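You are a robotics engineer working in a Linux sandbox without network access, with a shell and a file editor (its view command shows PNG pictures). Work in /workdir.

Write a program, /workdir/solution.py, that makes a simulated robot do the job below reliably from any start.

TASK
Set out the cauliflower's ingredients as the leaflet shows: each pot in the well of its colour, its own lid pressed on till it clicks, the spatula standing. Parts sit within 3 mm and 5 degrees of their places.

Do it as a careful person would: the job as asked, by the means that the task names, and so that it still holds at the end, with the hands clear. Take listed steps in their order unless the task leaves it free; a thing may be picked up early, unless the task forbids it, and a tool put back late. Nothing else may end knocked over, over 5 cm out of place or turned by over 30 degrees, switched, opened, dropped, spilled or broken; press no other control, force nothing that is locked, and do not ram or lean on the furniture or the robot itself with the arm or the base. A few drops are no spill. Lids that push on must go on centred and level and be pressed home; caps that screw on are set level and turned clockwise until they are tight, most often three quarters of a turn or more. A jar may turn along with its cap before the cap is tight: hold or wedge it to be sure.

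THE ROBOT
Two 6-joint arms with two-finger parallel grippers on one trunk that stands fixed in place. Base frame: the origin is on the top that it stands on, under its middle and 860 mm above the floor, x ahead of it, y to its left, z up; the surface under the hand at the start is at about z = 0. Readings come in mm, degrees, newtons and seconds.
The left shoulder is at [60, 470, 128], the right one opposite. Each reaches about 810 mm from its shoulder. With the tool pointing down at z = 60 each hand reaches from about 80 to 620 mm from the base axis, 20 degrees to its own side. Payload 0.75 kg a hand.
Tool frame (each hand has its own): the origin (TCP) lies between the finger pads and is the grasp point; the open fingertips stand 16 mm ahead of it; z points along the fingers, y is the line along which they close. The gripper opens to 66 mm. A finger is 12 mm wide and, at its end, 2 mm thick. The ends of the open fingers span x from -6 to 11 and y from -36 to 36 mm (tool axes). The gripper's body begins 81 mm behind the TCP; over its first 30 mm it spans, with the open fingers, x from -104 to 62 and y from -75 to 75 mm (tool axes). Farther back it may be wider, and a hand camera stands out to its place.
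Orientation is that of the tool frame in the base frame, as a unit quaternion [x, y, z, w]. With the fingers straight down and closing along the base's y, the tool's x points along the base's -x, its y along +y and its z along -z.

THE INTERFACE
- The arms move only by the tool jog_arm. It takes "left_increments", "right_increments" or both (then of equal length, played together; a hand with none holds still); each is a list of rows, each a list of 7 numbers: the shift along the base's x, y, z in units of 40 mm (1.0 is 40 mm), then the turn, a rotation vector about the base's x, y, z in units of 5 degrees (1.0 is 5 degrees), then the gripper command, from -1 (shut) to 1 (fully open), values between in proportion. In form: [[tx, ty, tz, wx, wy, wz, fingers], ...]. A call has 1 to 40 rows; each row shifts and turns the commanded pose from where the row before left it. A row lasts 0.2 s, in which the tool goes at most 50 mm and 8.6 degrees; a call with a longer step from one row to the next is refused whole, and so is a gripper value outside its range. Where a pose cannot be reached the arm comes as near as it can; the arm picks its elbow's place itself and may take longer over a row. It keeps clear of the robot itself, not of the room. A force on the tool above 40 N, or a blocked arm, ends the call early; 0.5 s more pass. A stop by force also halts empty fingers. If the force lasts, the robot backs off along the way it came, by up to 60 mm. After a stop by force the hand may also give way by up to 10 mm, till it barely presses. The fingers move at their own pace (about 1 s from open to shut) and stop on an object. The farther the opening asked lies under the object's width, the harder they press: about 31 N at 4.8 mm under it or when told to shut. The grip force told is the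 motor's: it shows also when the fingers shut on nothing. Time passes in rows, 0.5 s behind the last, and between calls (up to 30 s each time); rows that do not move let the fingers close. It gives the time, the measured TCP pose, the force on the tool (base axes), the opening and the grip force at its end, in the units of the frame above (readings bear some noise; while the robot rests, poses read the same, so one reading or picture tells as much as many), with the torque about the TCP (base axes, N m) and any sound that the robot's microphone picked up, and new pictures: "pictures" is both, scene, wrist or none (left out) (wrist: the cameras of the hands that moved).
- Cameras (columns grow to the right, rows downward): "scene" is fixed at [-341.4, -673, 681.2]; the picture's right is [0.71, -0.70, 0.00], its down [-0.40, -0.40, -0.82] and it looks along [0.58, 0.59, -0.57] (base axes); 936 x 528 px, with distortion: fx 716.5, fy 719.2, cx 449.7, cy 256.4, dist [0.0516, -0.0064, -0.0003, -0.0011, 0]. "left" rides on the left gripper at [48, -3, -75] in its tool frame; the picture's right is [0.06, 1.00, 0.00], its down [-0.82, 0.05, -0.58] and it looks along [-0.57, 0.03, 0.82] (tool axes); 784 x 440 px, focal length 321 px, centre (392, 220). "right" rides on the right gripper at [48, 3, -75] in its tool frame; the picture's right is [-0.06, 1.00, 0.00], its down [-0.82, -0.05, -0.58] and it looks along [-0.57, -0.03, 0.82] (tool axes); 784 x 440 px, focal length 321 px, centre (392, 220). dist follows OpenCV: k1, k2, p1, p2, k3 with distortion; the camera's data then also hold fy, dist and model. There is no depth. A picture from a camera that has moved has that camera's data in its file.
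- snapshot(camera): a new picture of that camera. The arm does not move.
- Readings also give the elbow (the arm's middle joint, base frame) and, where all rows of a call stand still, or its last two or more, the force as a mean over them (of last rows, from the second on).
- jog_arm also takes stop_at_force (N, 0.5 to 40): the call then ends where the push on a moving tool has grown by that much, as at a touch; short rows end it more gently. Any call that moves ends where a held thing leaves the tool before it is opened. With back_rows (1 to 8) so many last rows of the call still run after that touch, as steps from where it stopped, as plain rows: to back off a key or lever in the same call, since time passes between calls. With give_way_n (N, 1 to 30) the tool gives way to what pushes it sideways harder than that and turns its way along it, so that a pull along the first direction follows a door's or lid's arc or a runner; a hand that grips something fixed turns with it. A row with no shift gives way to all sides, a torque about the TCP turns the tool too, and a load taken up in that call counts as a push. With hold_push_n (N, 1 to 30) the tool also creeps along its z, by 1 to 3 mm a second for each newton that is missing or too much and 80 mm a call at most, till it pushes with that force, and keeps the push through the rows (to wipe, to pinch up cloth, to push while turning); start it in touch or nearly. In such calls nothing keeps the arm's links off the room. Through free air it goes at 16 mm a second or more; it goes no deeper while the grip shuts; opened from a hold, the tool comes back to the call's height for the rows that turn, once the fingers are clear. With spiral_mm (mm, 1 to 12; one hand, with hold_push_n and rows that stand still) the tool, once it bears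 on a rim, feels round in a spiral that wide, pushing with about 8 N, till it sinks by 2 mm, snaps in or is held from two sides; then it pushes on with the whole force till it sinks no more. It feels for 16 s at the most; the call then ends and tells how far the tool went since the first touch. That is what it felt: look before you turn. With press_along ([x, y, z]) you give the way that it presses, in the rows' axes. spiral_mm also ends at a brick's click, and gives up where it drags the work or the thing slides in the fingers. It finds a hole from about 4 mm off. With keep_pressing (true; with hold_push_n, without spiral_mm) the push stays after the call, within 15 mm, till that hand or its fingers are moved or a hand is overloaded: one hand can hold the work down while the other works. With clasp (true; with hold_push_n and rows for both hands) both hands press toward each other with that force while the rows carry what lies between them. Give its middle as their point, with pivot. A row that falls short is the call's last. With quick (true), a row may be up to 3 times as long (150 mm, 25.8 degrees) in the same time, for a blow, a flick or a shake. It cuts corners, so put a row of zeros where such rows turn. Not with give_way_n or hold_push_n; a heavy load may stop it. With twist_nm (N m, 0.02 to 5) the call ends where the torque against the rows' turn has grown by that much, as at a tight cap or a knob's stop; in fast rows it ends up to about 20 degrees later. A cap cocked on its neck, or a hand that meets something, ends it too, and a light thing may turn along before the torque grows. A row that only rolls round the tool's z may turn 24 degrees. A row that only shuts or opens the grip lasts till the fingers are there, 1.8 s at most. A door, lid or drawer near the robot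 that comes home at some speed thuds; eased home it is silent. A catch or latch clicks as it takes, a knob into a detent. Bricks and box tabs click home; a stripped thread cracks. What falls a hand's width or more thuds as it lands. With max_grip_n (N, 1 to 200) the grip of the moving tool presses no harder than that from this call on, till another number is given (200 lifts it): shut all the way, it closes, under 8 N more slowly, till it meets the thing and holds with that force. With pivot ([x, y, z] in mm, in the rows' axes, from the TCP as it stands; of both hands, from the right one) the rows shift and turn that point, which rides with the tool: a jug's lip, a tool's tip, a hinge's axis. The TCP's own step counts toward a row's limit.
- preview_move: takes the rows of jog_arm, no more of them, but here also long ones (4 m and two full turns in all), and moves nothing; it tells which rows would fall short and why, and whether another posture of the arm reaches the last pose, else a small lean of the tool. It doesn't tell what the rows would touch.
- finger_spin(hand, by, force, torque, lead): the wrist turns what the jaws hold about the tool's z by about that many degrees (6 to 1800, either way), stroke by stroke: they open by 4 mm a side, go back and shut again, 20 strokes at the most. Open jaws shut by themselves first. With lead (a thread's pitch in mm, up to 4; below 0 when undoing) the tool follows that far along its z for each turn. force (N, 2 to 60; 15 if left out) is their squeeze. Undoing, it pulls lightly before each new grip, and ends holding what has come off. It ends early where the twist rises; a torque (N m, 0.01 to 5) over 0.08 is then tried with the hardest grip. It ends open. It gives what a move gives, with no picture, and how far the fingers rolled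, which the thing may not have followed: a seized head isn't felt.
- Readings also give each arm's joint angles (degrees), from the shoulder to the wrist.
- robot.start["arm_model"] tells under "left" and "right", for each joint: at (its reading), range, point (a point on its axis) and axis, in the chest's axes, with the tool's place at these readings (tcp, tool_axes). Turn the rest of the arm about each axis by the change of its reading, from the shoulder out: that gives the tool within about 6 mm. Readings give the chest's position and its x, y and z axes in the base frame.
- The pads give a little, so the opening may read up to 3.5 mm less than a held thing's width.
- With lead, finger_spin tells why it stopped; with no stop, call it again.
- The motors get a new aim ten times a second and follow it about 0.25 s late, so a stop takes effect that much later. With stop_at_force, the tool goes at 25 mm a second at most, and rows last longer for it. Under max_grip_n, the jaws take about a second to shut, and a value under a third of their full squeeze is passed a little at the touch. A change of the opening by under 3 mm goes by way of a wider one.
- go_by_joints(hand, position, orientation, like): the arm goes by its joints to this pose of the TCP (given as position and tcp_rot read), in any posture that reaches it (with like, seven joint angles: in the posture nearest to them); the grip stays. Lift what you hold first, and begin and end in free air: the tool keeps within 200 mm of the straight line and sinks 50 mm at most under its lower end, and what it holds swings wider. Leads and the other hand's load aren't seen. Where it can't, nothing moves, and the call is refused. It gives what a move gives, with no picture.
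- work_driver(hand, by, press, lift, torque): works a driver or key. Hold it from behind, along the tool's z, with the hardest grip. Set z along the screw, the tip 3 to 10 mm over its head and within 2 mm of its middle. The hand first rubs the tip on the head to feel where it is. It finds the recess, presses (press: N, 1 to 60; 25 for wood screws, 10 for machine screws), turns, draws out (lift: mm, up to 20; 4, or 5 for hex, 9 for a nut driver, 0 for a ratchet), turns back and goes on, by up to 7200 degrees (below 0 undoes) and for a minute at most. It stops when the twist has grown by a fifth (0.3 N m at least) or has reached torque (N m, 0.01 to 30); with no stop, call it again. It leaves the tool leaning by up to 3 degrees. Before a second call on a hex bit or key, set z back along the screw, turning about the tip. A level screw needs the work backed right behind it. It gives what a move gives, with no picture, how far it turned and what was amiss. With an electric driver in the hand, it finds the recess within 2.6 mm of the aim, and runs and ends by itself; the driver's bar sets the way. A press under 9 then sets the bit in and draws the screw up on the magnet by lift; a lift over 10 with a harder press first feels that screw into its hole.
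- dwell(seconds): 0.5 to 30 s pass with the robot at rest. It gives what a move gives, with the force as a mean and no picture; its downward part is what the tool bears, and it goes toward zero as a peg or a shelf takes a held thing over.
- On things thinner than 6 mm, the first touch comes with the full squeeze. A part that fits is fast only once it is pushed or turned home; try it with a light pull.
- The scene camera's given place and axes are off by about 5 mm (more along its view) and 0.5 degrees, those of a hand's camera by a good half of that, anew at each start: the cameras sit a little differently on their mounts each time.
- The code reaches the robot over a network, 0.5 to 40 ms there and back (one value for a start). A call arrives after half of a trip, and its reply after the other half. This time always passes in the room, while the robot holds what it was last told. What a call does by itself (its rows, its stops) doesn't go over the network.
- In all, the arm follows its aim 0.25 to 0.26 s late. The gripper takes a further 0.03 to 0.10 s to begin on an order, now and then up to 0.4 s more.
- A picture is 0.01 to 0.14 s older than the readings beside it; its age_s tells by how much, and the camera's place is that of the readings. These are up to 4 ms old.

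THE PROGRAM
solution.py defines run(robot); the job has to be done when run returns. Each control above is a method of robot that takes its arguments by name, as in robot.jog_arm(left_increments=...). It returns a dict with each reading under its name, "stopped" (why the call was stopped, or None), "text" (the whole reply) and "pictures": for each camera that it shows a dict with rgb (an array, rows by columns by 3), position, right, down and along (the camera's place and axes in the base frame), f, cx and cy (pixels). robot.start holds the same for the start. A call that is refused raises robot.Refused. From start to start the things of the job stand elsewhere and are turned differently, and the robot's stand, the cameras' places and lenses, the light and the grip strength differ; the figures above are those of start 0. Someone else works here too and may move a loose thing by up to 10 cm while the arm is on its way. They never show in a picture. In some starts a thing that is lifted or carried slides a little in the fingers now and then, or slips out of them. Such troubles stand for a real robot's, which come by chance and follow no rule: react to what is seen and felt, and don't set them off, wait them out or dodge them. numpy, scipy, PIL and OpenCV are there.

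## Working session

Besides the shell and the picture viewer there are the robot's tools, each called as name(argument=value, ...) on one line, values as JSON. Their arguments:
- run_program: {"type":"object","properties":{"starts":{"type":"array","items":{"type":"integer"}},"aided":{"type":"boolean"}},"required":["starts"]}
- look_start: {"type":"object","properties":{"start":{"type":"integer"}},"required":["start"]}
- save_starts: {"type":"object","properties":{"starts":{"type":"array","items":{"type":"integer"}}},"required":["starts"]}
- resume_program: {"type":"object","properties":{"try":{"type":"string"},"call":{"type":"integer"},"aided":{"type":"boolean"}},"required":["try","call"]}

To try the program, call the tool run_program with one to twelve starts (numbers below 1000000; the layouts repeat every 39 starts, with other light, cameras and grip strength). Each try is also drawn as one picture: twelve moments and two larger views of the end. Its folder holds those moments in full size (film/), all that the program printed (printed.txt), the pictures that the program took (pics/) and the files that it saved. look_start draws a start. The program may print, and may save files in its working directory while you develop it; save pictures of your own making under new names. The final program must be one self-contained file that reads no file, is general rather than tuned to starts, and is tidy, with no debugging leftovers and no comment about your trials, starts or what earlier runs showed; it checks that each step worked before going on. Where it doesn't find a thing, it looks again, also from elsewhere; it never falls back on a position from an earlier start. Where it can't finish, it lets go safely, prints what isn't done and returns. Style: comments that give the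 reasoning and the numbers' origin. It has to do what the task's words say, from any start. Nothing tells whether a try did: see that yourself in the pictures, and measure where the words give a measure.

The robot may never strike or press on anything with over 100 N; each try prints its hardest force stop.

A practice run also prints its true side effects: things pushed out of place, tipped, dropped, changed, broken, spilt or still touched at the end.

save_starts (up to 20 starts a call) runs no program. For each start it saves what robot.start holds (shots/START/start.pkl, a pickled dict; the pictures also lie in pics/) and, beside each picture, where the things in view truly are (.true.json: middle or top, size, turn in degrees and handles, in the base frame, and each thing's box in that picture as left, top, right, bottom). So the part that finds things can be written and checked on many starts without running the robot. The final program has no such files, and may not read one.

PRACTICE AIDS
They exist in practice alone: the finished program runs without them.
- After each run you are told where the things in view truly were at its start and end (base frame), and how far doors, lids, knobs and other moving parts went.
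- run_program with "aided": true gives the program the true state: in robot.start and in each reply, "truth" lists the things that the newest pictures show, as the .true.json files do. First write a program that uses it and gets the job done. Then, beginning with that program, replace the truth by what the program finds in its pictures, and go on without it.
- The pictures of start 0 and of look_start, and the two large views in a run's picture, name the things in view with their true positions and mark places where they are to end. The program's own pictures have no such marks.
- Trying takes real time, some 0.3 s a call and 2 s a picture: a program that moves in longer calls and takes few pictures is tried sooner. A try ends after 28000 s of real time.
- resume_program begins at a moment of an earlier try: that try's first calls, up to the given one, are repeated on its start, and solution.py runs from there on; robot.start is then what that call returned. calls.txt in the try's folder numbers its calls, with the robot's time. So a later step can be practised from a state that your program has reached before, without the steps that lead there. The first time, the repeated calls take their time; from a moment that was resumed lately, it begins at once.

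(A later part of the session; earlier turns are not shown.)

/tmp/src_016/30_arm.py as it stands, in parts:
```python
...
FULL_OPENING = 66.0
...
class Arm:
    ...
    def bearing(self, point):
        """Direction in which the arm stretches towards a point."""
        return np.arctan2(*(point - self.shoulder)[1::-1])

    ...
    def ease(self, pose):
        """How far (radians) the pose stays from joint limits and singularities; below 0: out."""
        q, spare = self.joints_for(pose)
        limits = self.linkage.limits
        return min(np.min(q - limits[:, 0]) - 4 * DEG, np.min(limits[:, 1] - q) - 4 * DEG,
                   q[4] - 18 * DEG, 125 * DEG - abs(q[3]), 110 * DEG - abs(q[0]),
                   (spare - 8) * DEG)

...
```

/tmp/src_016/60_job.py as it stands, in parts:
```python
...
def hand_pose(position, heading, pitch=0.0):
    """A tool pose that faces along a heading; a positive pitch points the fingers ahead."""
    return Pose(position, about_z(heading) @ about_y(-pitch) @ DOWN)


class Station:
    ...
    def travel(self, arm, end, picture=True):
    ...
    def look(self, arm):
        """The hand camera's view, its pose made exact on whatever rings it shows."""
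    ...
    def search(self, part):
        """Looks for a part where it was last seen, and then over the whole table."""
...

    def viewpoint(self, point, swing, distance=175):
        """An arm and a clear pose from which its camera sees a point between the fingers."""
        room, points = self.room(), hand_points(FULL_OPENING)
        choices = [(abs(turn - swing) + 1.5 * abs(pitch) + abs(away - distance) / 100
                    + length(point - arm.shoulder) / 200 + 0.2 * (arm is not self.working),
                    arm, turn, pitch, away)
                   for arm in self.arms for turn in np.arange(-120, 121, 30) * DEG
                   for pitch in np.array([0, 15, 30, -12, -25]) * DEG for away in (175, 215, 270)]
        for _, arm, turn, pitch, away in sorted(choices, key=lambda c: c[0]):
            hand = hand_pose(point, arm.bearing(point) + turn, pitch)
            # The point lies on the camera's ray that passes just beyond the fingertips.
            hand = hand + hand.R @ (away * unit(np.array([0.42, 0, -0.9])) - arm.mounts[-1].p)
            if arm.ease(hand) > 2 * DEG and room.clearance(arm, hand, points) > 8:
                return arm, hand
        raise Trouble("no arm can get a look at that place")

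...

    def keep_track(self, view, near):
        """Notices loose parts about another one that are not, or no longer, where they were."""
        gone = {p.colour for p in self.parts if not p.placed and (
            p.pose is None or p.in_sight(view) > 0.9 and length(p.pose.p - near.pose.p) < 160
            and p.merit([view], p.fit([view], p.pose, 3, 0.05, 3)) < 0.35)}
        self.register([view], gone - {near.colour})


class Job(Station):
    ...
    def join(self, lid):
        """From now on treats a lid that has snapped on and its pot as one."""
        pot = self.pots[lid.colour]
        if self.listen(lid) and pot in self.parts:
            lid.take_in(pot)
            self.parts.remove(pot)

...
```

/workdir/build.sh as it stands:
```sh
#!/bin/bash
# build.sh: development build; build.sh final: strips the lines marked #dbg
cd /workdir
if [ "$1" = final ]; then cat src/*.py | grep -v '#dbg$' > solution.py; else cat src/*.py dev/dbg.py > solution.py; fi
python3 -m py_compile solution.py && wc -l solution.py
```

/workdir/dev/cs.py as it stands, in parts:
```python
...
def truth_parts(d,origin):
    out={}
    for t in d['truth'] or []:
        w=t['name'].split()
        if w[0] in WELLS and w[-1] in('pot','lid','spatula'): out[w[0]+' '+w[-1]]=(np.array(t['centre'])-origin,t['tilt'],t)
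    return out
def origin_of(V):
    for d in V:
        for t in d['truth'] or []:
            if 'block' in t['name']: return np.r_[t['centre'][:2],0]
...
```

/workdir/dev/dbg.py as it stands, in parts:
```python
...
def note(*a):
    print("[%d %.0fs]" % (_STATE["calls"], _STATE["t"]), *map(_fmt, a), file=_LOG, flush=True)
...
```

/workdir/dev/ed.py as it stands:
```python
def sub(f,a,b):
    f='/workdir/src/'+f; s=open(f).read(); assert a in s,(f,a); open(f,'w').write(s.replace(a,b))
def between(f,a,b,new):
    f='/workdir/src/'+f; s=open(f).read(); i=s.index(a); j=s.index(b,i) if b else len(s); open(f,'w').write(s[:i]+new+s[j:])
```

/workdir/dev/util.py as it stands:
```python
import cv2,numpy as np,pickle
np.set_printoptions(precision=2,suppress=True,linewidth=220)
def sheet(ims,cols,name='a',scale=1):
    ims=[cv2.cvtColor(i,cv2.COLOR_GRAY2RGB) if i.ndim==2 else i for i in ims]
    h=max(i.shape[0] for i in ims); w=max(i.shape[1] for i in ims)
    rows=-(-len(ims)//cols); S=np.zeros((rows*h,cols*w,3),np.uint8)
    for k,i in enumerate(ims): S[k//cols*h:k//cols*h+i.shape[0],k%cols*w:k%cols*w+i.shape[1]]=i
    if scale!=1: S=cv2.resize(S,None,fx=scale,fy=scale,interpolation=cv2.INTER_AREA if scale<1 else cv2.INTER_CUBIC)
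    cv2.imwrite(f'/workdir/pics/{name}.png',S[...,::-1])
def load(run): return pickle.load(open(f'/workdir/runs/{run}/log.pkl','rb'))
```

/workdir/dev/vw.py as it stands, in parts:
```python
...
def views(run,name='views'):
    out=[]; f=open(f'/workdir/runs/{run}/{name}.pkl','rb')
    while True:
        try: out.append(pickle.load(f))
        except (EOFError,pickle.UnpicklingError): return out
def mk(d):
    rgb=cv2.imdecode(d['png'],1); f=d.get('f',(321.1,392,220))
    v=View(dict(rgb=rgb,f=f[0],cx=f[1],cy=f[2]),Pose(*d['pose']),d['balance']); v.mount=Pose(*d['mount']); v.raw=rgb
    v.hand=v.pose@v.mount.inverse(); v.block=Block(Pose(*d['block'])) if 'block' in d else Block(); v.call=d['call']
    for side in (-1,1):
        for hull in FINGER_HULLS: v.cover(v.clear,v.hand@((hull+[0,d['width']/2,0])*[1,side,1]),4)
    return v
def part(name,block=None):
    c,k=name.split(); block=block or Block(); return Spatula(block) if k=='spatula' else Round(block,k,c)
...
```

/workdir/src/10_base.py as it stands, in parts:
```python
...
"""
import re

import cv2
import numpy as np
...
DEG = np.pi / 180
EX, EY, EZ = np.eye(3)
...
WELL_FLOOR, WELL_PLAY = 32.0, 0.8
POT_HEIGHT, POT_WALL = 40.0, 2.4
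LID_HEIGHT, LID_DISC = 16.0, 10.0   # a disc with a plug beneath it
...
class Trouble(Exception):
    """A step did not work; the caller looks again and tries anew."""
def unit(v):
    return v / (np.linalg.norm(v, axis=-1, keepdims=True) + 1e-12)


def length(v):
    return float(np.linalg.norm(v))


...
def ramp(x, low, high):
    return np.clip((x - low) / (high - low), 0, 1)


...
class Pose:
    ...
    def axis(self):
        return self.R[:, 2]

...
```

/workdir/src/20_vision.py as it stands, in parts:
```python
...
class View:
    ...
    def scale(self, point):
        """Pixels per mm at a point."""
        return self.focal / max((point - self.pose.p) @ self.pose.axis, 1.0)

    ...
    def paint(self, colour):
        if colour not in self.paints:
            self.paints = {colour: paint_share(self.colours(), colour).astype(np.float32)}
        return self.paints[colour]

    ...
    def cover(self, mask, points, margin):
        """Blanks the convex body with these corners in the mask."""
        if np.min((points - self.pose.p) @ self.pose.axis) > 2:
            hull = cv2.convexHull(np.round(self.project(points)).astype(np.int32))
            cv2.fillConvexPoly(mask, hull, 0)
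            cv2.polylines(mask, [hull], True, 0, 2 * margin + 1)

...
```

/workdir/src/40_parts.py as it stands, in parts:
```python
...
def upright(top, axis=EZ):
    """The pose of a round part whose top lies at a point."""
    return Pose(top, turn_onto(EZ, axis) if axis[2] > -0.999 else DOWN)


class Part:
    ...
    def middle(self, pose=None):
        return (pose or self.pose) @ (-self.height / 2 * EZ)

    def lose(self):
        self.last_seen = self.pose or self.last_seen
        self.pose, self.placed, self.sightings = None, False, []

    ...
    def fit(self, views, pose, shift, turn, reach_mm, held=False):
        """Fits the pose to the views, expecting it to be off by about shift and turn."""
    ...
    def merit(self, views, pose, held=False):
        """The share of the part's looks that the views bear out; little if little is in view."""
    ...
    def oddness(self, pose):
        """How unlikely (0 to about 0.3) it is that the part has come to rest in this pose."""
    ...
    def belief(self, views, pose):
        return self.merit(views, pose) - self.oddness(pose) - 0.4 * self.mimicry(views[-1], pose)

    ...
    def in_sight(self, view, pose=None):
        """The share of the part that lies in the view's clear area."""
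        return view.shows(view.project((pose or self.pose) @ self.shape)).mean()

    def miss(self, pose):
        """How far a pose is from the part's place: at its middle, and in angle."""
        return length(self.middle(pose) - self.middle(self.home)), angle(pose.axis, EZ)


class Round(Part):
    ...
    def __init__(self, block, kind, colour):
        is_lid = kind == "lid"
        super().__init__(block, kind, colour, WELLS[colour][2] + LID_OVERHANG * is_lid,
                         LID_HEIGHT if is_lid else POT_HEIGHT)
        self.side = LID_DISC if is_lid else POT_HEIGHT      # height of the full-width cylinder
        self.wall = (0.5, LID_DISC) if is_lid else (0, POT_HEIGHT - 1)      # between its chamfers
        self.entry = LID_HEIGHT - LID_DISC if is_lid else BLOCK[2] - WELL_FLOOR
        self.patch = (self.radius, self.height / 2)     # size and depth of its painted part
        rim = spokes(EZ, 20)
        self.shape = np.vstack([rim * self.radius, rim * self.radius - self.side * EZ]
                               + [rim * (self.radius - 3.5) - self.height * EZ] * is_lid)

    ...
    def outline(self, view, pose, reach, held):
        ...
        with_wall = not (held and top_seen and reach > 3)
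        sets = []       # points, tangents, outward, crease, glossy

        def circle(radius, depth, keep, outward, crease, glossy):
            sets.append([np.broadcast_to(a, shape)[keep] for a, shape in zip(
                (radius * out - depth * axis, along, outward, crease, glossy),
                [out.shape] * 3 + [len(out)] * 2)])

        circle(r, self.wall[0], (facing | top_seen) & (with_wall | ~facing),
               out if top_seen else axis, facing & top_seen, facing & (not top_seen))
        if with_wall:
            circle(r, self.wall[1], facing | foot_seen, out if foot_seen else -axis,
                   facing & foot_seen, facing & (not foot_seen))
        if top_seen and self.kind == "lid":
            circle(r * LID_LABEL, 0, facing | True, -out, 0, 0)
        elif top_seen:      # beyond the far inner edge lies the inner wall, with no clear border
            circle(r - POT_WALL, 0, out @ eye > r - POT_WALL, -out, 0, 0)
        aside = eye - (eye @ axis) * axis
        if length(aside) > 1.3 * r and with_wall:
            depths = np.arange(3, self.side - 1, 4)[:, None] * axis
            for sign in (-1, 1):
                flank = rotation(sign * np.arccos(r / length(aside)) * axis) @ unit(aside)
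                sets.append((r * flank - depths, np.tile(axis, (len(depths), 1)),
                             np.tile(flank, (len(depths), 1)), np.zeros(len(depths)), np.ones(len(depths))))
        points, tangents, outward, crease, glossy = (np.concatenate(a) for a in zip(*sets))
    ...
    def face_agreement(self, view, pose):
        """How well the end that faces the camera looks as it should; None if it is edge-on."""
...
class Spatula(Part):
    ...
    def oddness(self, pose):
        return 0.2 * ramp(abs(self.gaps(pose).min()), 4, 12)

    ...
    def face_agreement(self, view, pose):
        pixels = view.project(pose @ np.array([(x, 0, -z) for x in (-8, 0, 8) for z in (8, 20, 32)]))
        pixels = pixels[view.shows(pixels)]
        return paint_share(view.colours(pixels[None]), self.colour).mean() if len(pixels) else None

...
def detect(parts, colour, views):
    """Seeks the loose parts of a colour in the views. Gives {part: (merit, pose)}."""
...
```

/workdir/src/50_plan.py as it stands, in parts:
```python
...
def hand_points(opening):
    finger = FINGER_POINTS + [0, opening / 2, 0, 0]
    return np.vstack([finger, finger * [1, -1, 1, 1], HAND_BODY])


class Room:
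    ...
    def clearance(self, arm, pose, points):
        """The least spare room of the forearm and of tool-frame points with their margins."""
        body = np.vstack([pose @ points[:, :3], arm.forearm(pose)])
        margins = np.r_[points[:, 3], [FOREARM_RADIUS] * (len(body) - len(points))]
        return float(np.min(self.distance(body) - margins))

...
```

```bash
cd /workdir && cat > /tmp/t1.py <<'E'
import sys; sys.path.insert(0,'/workdir/dev')
from vw import *
from cs import truth_parts, origin_of
for run,calls,name in (('016_start0',(93,94,95,100,101,102,114,115,126,128,142),'green pot'),('016_start1',(120,121,122,135,136,137,140),'green pot'),('016_start1',(58,59,60,72,73,74,75),'yellow pot'),('016_start3',(99,100,101,112,113,122),'red pot')):
    V=views(run); o=origin_of(V)
    for d in V:
        if d['call'] in calls:
            v=mk(d); p=part(name); p.handled=True
            m,pose=detect([p],p.colour,[v]).get(p,(0,None)); T=truth_parts(d,o)
            print(run,d['call'],name,'%.2f'%m,pose and (np.round(p.middle(pose)-T[name][0],1),np.round(pose.axis,2),p.face_agreement(v,pose),round(p.merit([v],pose),2),p.oddness(pose)))
E
python3 /tmp/t1.py | sed 's/array//g; s/np.float..//g' | cut -c1-170
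```

```text
016_start0 93 green pot 0.63 (([ 0.5, -0. , -0.1]), ([-1.  ,  0.05,  0.  ]), None, (0.63), (0.0))
016_start0 94 green pot 0.70 (([-0.1, -0.3, -1.6]), ([ 1.  , -0.05,  0.04]), None, (0.7), (0.0))
016_start0 95 green pot 0.61 (([-1.5, -0.4, -0.8]), ([-1.  ,  0.05,  0.  ]), (0.56408906), (0.61), (0.0))
016_start0 100 green pot 0.69 (([ 0. , -1.5, -3.1]), ([-1.  ,  0.05,  0.01]), None, (0.7), (0.008685285281427528))
016_start0 101 green pot 0.70 (([-0.2, -0.4, -1.5]), ([ 1.  , -0.05,  0.04]), None, (0.7), (0.0))
016_start0 102 green pot 0.51 (([-0.8, -0.4, -0.7]), ([ 1.  , -0.06,  0.  ]), None, (0.51), (0.0))
016_start0 114 green pot 0.58 (([ 0.4, -0.1, -0. ]), ([-0.,  0.,  1.]), (0.6475599), (0.58), (0.0))
016_start0 115 green pot 0.47 (([ 144.3, -134.2,   44.9]), ([-0.48,  0.88, -0.  ]), (1.0), (0.47), (0.0))
016_start0 126 green pot 0.65 (([-0. ,  0.4, -0.2]), ([ 0., -0.,  1.]), None, (0.65), (0.0))
016_start0 128 green pot 0.58 (([ 0.3,  0.3, -0.1]), ([0., 0., 1.]), (0.84587246), (0.58), (0.0))
016_start0 142 green pot 0.67 (([-0.1,  0.6, -0.2]), ([ 0., -0.,  1.]), None, (0.67), (0.0))
016_start1 120 green pot 0.55 (([ 0.4,  0.1, -1.6]), ([ 1.  ,  0.04, -0.05]), None, (0.55), (0.0))
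016_start1 121 green pot 0.43 (([-0.9,  0.1,  0. ]), ([ 1.  , -0.02,  0.  ]), None, (0.43), (0.0))
016_start1 122 green pot 0.48 (([-0.4,  0.5, -0.5]), ([1.  , 0.05, 0.  ]), (1.0), (0.48), (0.0))
016_start1 135 green pot 0.57 (([-0.6, -0.1, -0.4]), ([ 0.01,  1.  , -0.  ]), None, (0.57), (0.0))
016_start1 136 green pot 0.60 (([-0.2,  1.6, -0.9]), ([ 0.04, -0.99, -0.11]), None, (0.6), (0.0))
016_start1 137 green pot 0.47 (([ 0.3,  0.3, -0.7]), ([-0.01,  1.  ,  0.  ]), (1.0), (0.47), (0.0))
016_start1 140 green pot 0.79 (([-0.2,  0.2, -1.2]), ([0., 1., 0.]), (1.0), (0.79), (0.0))
016_start1 58 yellow pot 0.79 (([-0.3,  0.4, -1.3]), ([ 1.  , -0.08, -0.04]), (1.0), (0.79), (0.0))
016_start1 59 yellow pot 0.70 (([-0.8,  0.6, -1.3]), ([ 1.  , -0.06, -0.04]), None, (0.7), (0.0))
016_start1 60 yellow pot 0.76 (([-0.6,  0.5, -1.1]), ([ 1.  , -0.07, -0.03]), (1.0), (0.76), (0.0))
016_start1 72 yellow pot 0.50 (([ 0. ,  0.9, -0.2]), ([-0.01, -1.  ,  0.  ]), None, (0.5), (0.0))
016_start1 73 yellow pot 0.71 (([ 0.6,  0.1, -1.3]), ([ 0.01,  1.  , -0.04]), None, (0.71), (0.0))
016_start1 74 yellow pot 0.55 (([ 0.4,  1.2, -0.6]), ([ 0., -1.,  0.]), (0.5994112), (0.55), (0.0))
016_start1 75 yellow pot 0.61 (([ 0.4,  0. , -0.7]), ([ 0.,  1., -0.]), (0.7015055), (0.61), (0.0))
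016_start3 99 red pot 0.48 (([-0.6,  0.5, -0.1]), ([1.  , 0.04, 0.  ]), None, (0.48), (0.0))
016_start3 100 red pot 0.51 (([-1.4,  0.5,  1.4]), ([1.  , 0.01, 0.05]), None, (0.51), (0.0))
016_start3 101 red pot 0.50 (([-0.4,  0.8, -0.4]), ([ 1.  ,  0.03, -0.  ]), (1.0), (0.5), (0.0))
016_start3 112 red pot 0.43 (([ 0.9,  0.5, -0.2]), ([ 0.,  1., -0.]), None, (0.43), (0.0))
016_start3 113 red pot 0.51 (([ 2.9,  3. , -5.9]), ([-0.02,  1.  ,  0.04]), None, (0.63), (0.12357848420548656))
016_start3 122 red pot 0.52 (([  44.4, -306.6,   12.4]), ([-0.04,  0.77,  0.64]), None, (0.54), (0.017304570123729237))
```

```bash
cd /workdir && python3 - <<'E'
import sys; sys.path.insert(0,'/workdir/dev')
from ed import *
P='40_parts.py'
sub(P,'''                (radius * out - depth * axis, along, outward, crease, glossy),''','''                (radius * out - depth * axis, along, outward, crease, glossy),''')
sub(P,'''        circle(r, self.wall[0], (facing | top_seen) & (with_wall | ~facing),''','''        circle(r, self.wall[0], (facing | top_seen) & (with_wall | ~facing),''')
sub(P,'''            circle(r, self.wall[1], facing | foot_seen, out if foot_seen else -axis,''','''            # Seen from the side, the far edge of the foot's chamfer makes the silhouette.
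            beyond = self.chamfer * (abs(out @ eye) > abs(axis @ eye + self.side))[:, None]
            circle(r - beyond, self.wall[1] + beyond, facing | foot_seen, out if foot_seen else -axis,''')
sub(P,'''        self.wall = (0.5, LID_DISC) if is_lid else (0, POT_HEIGHT - 1)      # between its chamfers
''','''        self.chamfer = 0 if is_lid else POT_CHAMFER
        self.wall = (0.5 * is_lid, self.side - self.chamfer)    # depths between which it is straight
''')
sub(P,'circle(r - POT_WALL, 0, out @ eye > r - POT_WALL, -out, 0, 0)','circle(r - POT_WALL, 0, out @ eye > r - POT_WALL, -out, CREASE, 0)')
sub('10_base.py','POT_HEIGHT, POT_WALL = 40.0, 2.4','POT_HEIGHT, POT_WALL, POT_CHAMFER = 40.0, 2.4, 2.0\nCREASE = 0')
E
cat > dev/pm.py <<'E'
"""merit of true pots under model variants"""
import sys; sys.path.insert(0,'/workdir/dev')
import vw
from vw import *
from cs import truth_parts, origin_of
S=[]
for run in sys.argv[1:]:
    V=views(run); o=origin_of(V); bal={d['side']:d['balance'] for d in V}
    for k,d in enumerate(V[:-1]):
        T=truth_parts(d,o); v=None
        for n,(c,tilt,t) in T.items():
            if not n.endswith('pot') or (d['held'] and d['held'][0]==n) or c[2]>45: continue
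            if tilt==0: ax=EZ
            else:
                later=[e['parts'][n] for e in V[k:] if n in e['parts'] and length(e['parts'][n][0]-20*e['parts'][n][1][:,2]-c)<4]
                if not later: continue
                ax=later[-1][1][:,2]
            d['balance']=bal[d['side']]; v=v or mk(d); p=part(n); pose=upright(c+20*ax,ax)
            if v.scale(c)<1.5 or (c-v.pose.p)@v.pose.axis<40 or p.in_sight(v,pose)<.95: continue
            S.append((v,n,pose,0 if tilt==0 else 2 if tilt>70 else 1))
S=[s for k in (0,1,2) for s in [s for s in S if s[3]==k][:70]]
for ch,cr in ((1,0),(1.5,0),(2,0),(2.5,0),(2,.5),(2,1)):
    vw.POT_CHAMFER=ch; vw.CREASE=cr; R=[]
    for v,n,pose,k in S:
        p=part(n); q=p.fit([v],pose,np.array([2,2,.5]),.02 if k else 1e-4,2); R.append((k,p.merit([v],q),length(p.middle(q)-p.middle(pose))))
    R=np.array(R); print(ch,cr,' | '.join('n %d merit %.3f p10 %.2f err %.2f'%(len(r),r[:,1].mean(),np.percentile(r[:,1],10),np.median(r[:,2])) for k in (0,1,2) for r in [R[R[:,0]==k]]))
E
python3 dev/pm.py 016_start0 016_start1 016_start3 016_start5 016_start9 016_start12
```

```text
1 0 n 70 merit 0.647 p10 0.54 err 0.70 | n 21 merit 0.673 p10 0.59 err 1.03 | n 32 merit 0.577 p10 0.46 err 1.26
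1.5 0 n 70 merit 0.648 p10 0.55 err 0.66 | n 21 merit 0.675 p10 0.61 err 0.83 | n 32 merit 0.615 p10 0.47 err 1.14
2 0 n 70 merit 0.647 p10 0.55 err 0.61 | n 21 merit 0.677 p10 0.61 err 0.80 | n 32 merit 0.633 p10 0.48 err 0.94
2.5 0 n 70 merit 0.644 p10 0.54 err 0.60 | n 21 merit 0.675 p10 0.60 err 0.91 | n 32 merit 0.645 p10 0.49 err 0.83
2 0.5 n 70 merit 0.656 p10 0.56 err 0.62 | n 21 merit 0.709 p10 0.63 err 0.80 | n 32 merit 0.643 p10 0.49 err 0.94
2 1 n 70 merit 0.663 p10 0.57 err 0.62 | n 21 merit 0.732 p10 0.65 err 0.85 | n 32 merit 0.651 p10 0.49 err 0.96
```

```bash
cd /workdir && python3 - <<'E'
import sys; sys.path.insert(0,'/workdir/dev')
from ed import *
sub('40_parts.py','-out, CREASE, 0)','-out, 1, 0)')
sub('10_base.py','40.0, 2.4, 2.0\nCREASE = 0','40.0, 2.4, 2.2')
J='60_job.py'
between(J,'    def viewpoint(self, point','    def keep_track(','''    def viewpoint(self, point, swing, distance=175, along=EZ):
        """An arm and a clear pose from which its camera sees a point, roughly along an axis."""
        room, points, choices = self.room(), hand_points(FULL_OPENING), []
        for arm, turn, pitch, away in product(self.arms, np.arange(-120, 121, 30) * DEG,
                                              np.array([0, 15, 30, -12, -25]) * DEG, (175, 215, 270)):
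            hand = hand_pose(point, arm.bearing(point) + turn, pitch)
            # The point is to lie on the camera's ray that passes just beyond the fingertips.
            eye = hand.R @ unit(np.array([0.42, 0, -0.9]))
            cost = (abs(turn - swing) + 1.5 * abs(pitch) + abs(away - distance) / 100
                    + length(point - arm.shoulder) / 200 + 0.2 * (arm is not self.working)
                    + 6 * ramp(abs(eye @ along), 0.6, 0.2))
            choices.append((cost, arm, hand + (away * eye - hand.R @ arm.mounts[-1].p)))
        for _, arm, hand in sorted(choices, key=lambda c: c[0]):
            if arm.ease(hand) > 2 * DEG and room.clearance(arm, hand, points) > 8:
                return arm, hand
        raise Trouble("no arm can get a look at that place")

    def look_at(self, *where):
        arm, hand = self.viewpoint(*where)
        arm.opening = FULL_OPENING
        self.travel(arm, hand)
        return self.look(arm)

    def locate(self, part):
        """Brings the part's pose up to date from near, wherever it has got to."""
        doubted = False
        for swing in np.array([0, 60, -60, 30, -30, 0]) * DEG:
            if part.pose is None:
                self.search(part)
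            # Only a look at one of its ends tells which way round a toppled pot lies.
            along = part.pose.axis if swing and part.kind == "pot" else EZ
            view = self.look_at(part.pose @ (-part.patch[1] * EZ), swing, 175, along)
            refit = part.fit([view], part.pose, 4, 0.1, 4)
            stayed = part.merit([view], refit) > 0.45 and length(refit.p - part.pose.p) < 8
            views = part.sightings[-3:] + [view] if stayed else [view]
            merit, pose = detect(self.parts, part.colour, views).get(part, (0, None))
            if merit < 0.5 and stayed and part.belief(views, refit) > merit:
                merit, pose = part.belief(views, refit), refit
            note("locate", part.name, merit, len(views), pose and (part.middle(pose), pose.axis), part.paint_shown(view))  #dbg
            if merit < 0.5 and not stayed and not doubted and part.paint_shown(view) > 0.2:
                doubted = True      # its paint is still there, and one view may just be poor
            elif merit < 0.42:
                doubted = False
                part.lose()
            else:
                part.pose, part.sightings = pose, views
                self.keep_track(view, part)
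                # A part that does not stand flat is seen from two sides before it is believed.
                if merit > 0.5 and (pose.axis[2] > 0.999 or (swing and len(views) > 1)):
                    return
        if part.pose is None:
            raise Trouble(f"the {part.name} cannot be made out")

''')
sub('40_parts.py','''    def miss(self, pose):
        """How far a pose is''','''    def paint_shown(self, view):
        """The share of the part's silhouette that shows its paint."""
        elsewhere = view.clear.copy()
        view.cover(elsewhere, self.pose @ self.shape, 0)
        pixels = view.paint(self.colour)[view.clear > elsewhere]
        return pixels.sum() / max(len(pixels), 1)

    def miss(self, pose):
        """How far a pose is''')
sub('10_base.py','import re\n','import re\nfrom itertools import product\n')
E
R="016_start0 016_start1 016_start3 016_start5 016_start9 016_start12"; python3 dev/bench.py -h -n 14 $R 2>&1 | cut -c1-420; python3 dev/hb.py 016_start0 016_start9 016_start3 2>&1 | tail -8 | cut -c1-200; python3 /tmp/t1.py | sed 's/array//g; s/np.float..//g' | cut -c1-130
```

```text
far
   pot yel 2 0.47/0.51 | gre 3 0.12/0.61 | red 4 0.15/0.51 | blu 5 0.59/0.61
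   lid pur 4 0.81/0.89 | tea 1 0.92/0.92 | ora 2 0.81/0.84 | gre 3 0.76/0.81 | red 5 0.29/0.87 | blu 6 0.61/0.84
   spatula pin 10 0.69/0.77
near
   pot pur 3 0.63/0.70 | tea 2 0.76/0.81 | yel 4 0.67/0.75 | ora 2 0.70/0.74 | gre 5 0.23/0.64 | red 6 0.69/0.71 | blu 3 0.68/0.68
   lid pur 4 0.78/0.89 | tea 5 0.85/0.87 | yel 1 0.89/0.89 | ora 5 0.83/0.89 | gre 2 0.78/0.84 | red 4 0.79/0.85 | blu 2 0.85/0.87
   spatula 
n 93 missed 4 <.55 8 err [0.67 4.37] tilt err [ 0.    2.33 11.2 ]
low near [('6_start0', 95, 'green pot', 0.0)]
false 6 >.55: 1 [('6_start0', '95', 'green lid', '0.59', '[-152.0, 206.0, 14.0]', '296'), ('6_start0', '115', 'green pot', '0.47', '[-45.0, -73.0, 65.0]', '202'), ('6_start3', '130', 'red pot', '0.46', '[-55.0, 8.0, 69.0]', '258'), ('6_start5', '40', 'green lid', '0.44', '[-37.0, -63.0, 62.0]', '307'), ('6_start5', '40', 'red pot', '0.42', '[-39.0, -1.0, 65.0]', '278'), ('6_start0', '18', 'orange pot', '0.4', '[38.0,
lid 23 prior mean [-0.08 -0.02  0.47 -0.09] sd [0.55 0.36 0.63 0.42] max [1.28 1.08 1.72 0.93]
lid 23 old mean [ 0.05 -0.06 -0.02  0.47] sd [0.43 0.34 0.49 0.53] max [0.98 0.9  1.33 1.28]
lid 23 new mean [ 0.03 -0.06 -0.01  0.39] sd [0.43 0.34 0.5  0.46] max [0.96 0.91 1.3  1.06]
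   merit [0.76 0.78 0.82]
spatula 3 prior mean [-0.62  0.21  1.31 -0.37] sd [0.27 0.35 0.09 0.46] max [0.98 0.65 1.4  0.91]
spatula 3 old mean [ 0.53  0.02 -1.05  0.19] sd [0.39 0.21 0.74 0.38] max [0.98 0.28 1.75 0.54]
spatula 3 new mean [-0.23  0.02  0.48  0.06] sd [0.2  0.24 0.43 0.44] max [0.4  0.31 0.82 0.67]
   merit [0.62 0.66 0.82]
016_start0 93 green pot 0.70 (([ 0.4, -0.1, -0.3]), ([-1.  ,  0.05,  0.  ]), None, (0.7), (0.0))
016_start0 94 green pot 0.71 (([ 0.4, -0.2, -0.1]), ([-1.  ,  0.05, -0.  ]), (1.0), (0.71), (0.0))
016_start0 95 green pot 0.58 (([-0. , -0.5, -0.5]), ([-1.  ,  0.05,  0.  ]), (0.52848035), (0.58), (0.0))
016_start0 100 green pot 0.66 (([ 0.3, -0.2, -0.4]), ([-1.  ,  0.05,  0.  ]), None, (0.66), (0.0))
016_start0 101 green pot 0.72 (([ 0.3, -0.2, -0. ]), ([-1.  ,  0.05, -0.  ]), (0.9673149), (0.72), (0.0))
016_start0 102 green pot 0.57 (([ 0.5, -0.7, -3.2]), ([ 1.  , -0.06, -0.01]), None, (0.58), (0.016593154699246604))
016_start0 114 green pot 0.59 (([ 0.4, -0.1,  0.1]), ([-0., -0.,  1.]), (0.6773529), (0.59), (0.0))
016_start0 115 green pot 0.47 (([ 144.3, -134.2,   44.9]), ([-0.48,  0.88, -0.  ]), (1.0), (0.47), (0.0))
016_start0 126 green pot 0.72 (([0.3, 0.1, 0. ]), ([-0.,  0.,  1.]), None, (0.72), (0.0))
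016_start0 128 green pot 0.60 (([ 0.3,  0.3, -0.1]), ([0., 0., 1.]), (0.8047304), (0.6), (0.0))
016_start0 142 green pot 0.75 (([0.2, 0.3, 0.1]), ([-0.,  0.,  1.]), None, (0.75), (0.0))
016_start1 120 green pot 0.65 (([-0. ,  0.4, -0.3]), ([ 1.  ,  0.05, -0.  ]), None, (0.65), (0.0))
016_start1 121 green pot 0.74 (([-0.2,  0.2, -0.9]), ([ 1.  ,  0.05, -0.01]), (1.0), (0.74), (0.0))
016_start1 122 green pot 0.75 (([-0.2,  0.5, -0.6]), ([ 1.  ,  0.05, -0.  ]), (1.0), (0.75), (0.0))
016_start1 135 green pot 0.63 (([-0.5, -0.1, -0.6]), ([ 0.01,  1.  , -0.  ]), None, (0.63), (0.0))
016_start1 136 green pot 0.65 (([-0.2,  1.6, -0.8]), ([ 0.04, -0.99, -0.11]), None, (0.65), (0.0))
016_start1 137 green pot 0.61 (([ 0.1,  0.3, -0.5]), ([-0.,  1., -0.]), (1.0), (0.61), (0.0))
016_start1 140 green pot 0.80 (([-0.2,  0.5, -1. ]), ([ 0.,  1., -0.]), (1.0), (0.8), (0.0))
016_start1 58 yellow pot 0.88 (([-0.9,  0.5, -0.2]), ([ 1.  , -0.08, -0.  ]), (1.0), (0.88), (0.0))
016_start1 59 yellow pot 0.81 (([-1.2,  0.3, -0.3]), ([ 1.  , -0.07, -0.  ]), None, (0.81), (0.0))
016_start1 60 yellow pot 0.88 (([-1. ,  0.5, -0.5]), ([ 1.  , -0.07, -0.  ]), (1.0), (0.88), (0.0))
016_start1 72 yellow pot 0.67 (([ 1. , -0.5, -3.8]), ([-0., -1., -0.]), None, (0.7), (0.02763075290341668))
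016_start1 73 yellow pot 0.78 (([ 0.2, -0.1,  0. ]), ([ 0.,  1., -0.]), None, (0.78), (0.0))
016_start1 74 yellow pot 0.56 (([ 0.4,  0. , -0.3]), ([-0.,  1., -0.]), (0.54510045), (0.56), (0.0))
016_start1 75 yellow pot 0.65 (([ 0.4,  0.1, -0.5]), ([ 0.,  1., -0.]), (0.6993021), (0.65), (0.0))
016_start3 99 red pot 0.69 (([-0.2,  0.4, -0.3]), ([ 1.  ,  0.02, -0.  ]), None, (0.69), (0.0))
016_start3 100 red pot 0.68 (([-0.3,  0.9, -0.3]), ([1.  , 0.02, 0.  ]), None, (0.68), (0.0))
016_start3 101 red pot 0.76 (([-0.4,  0.7, -0.4]), ([ 1.  ,  0.02, -0.  ]), (1.0), (0.76), (0.0))
016_start3 112 red pot 0.49 (([ 0.8,  0.5, -0.2]), ([ 0.,  1., -0.]), None, (0.49), (0.0))
016_start3 113 red pot 0.51 (([ 1. ,  2.5, -1.7]), ([ 0.04, -0.99, -0.1 ]), None, (0.54), (0.02392027825887778))
016_start3 122 red pot 0.52 (([  44.4, -306.6,   12.1]), ([-0.04,  0.76,  0.65]), None, (0.53), (0.007545752715454768))
```

```bash
cd /workdir && ./build.sh
```

```text
2049 solution.py
```

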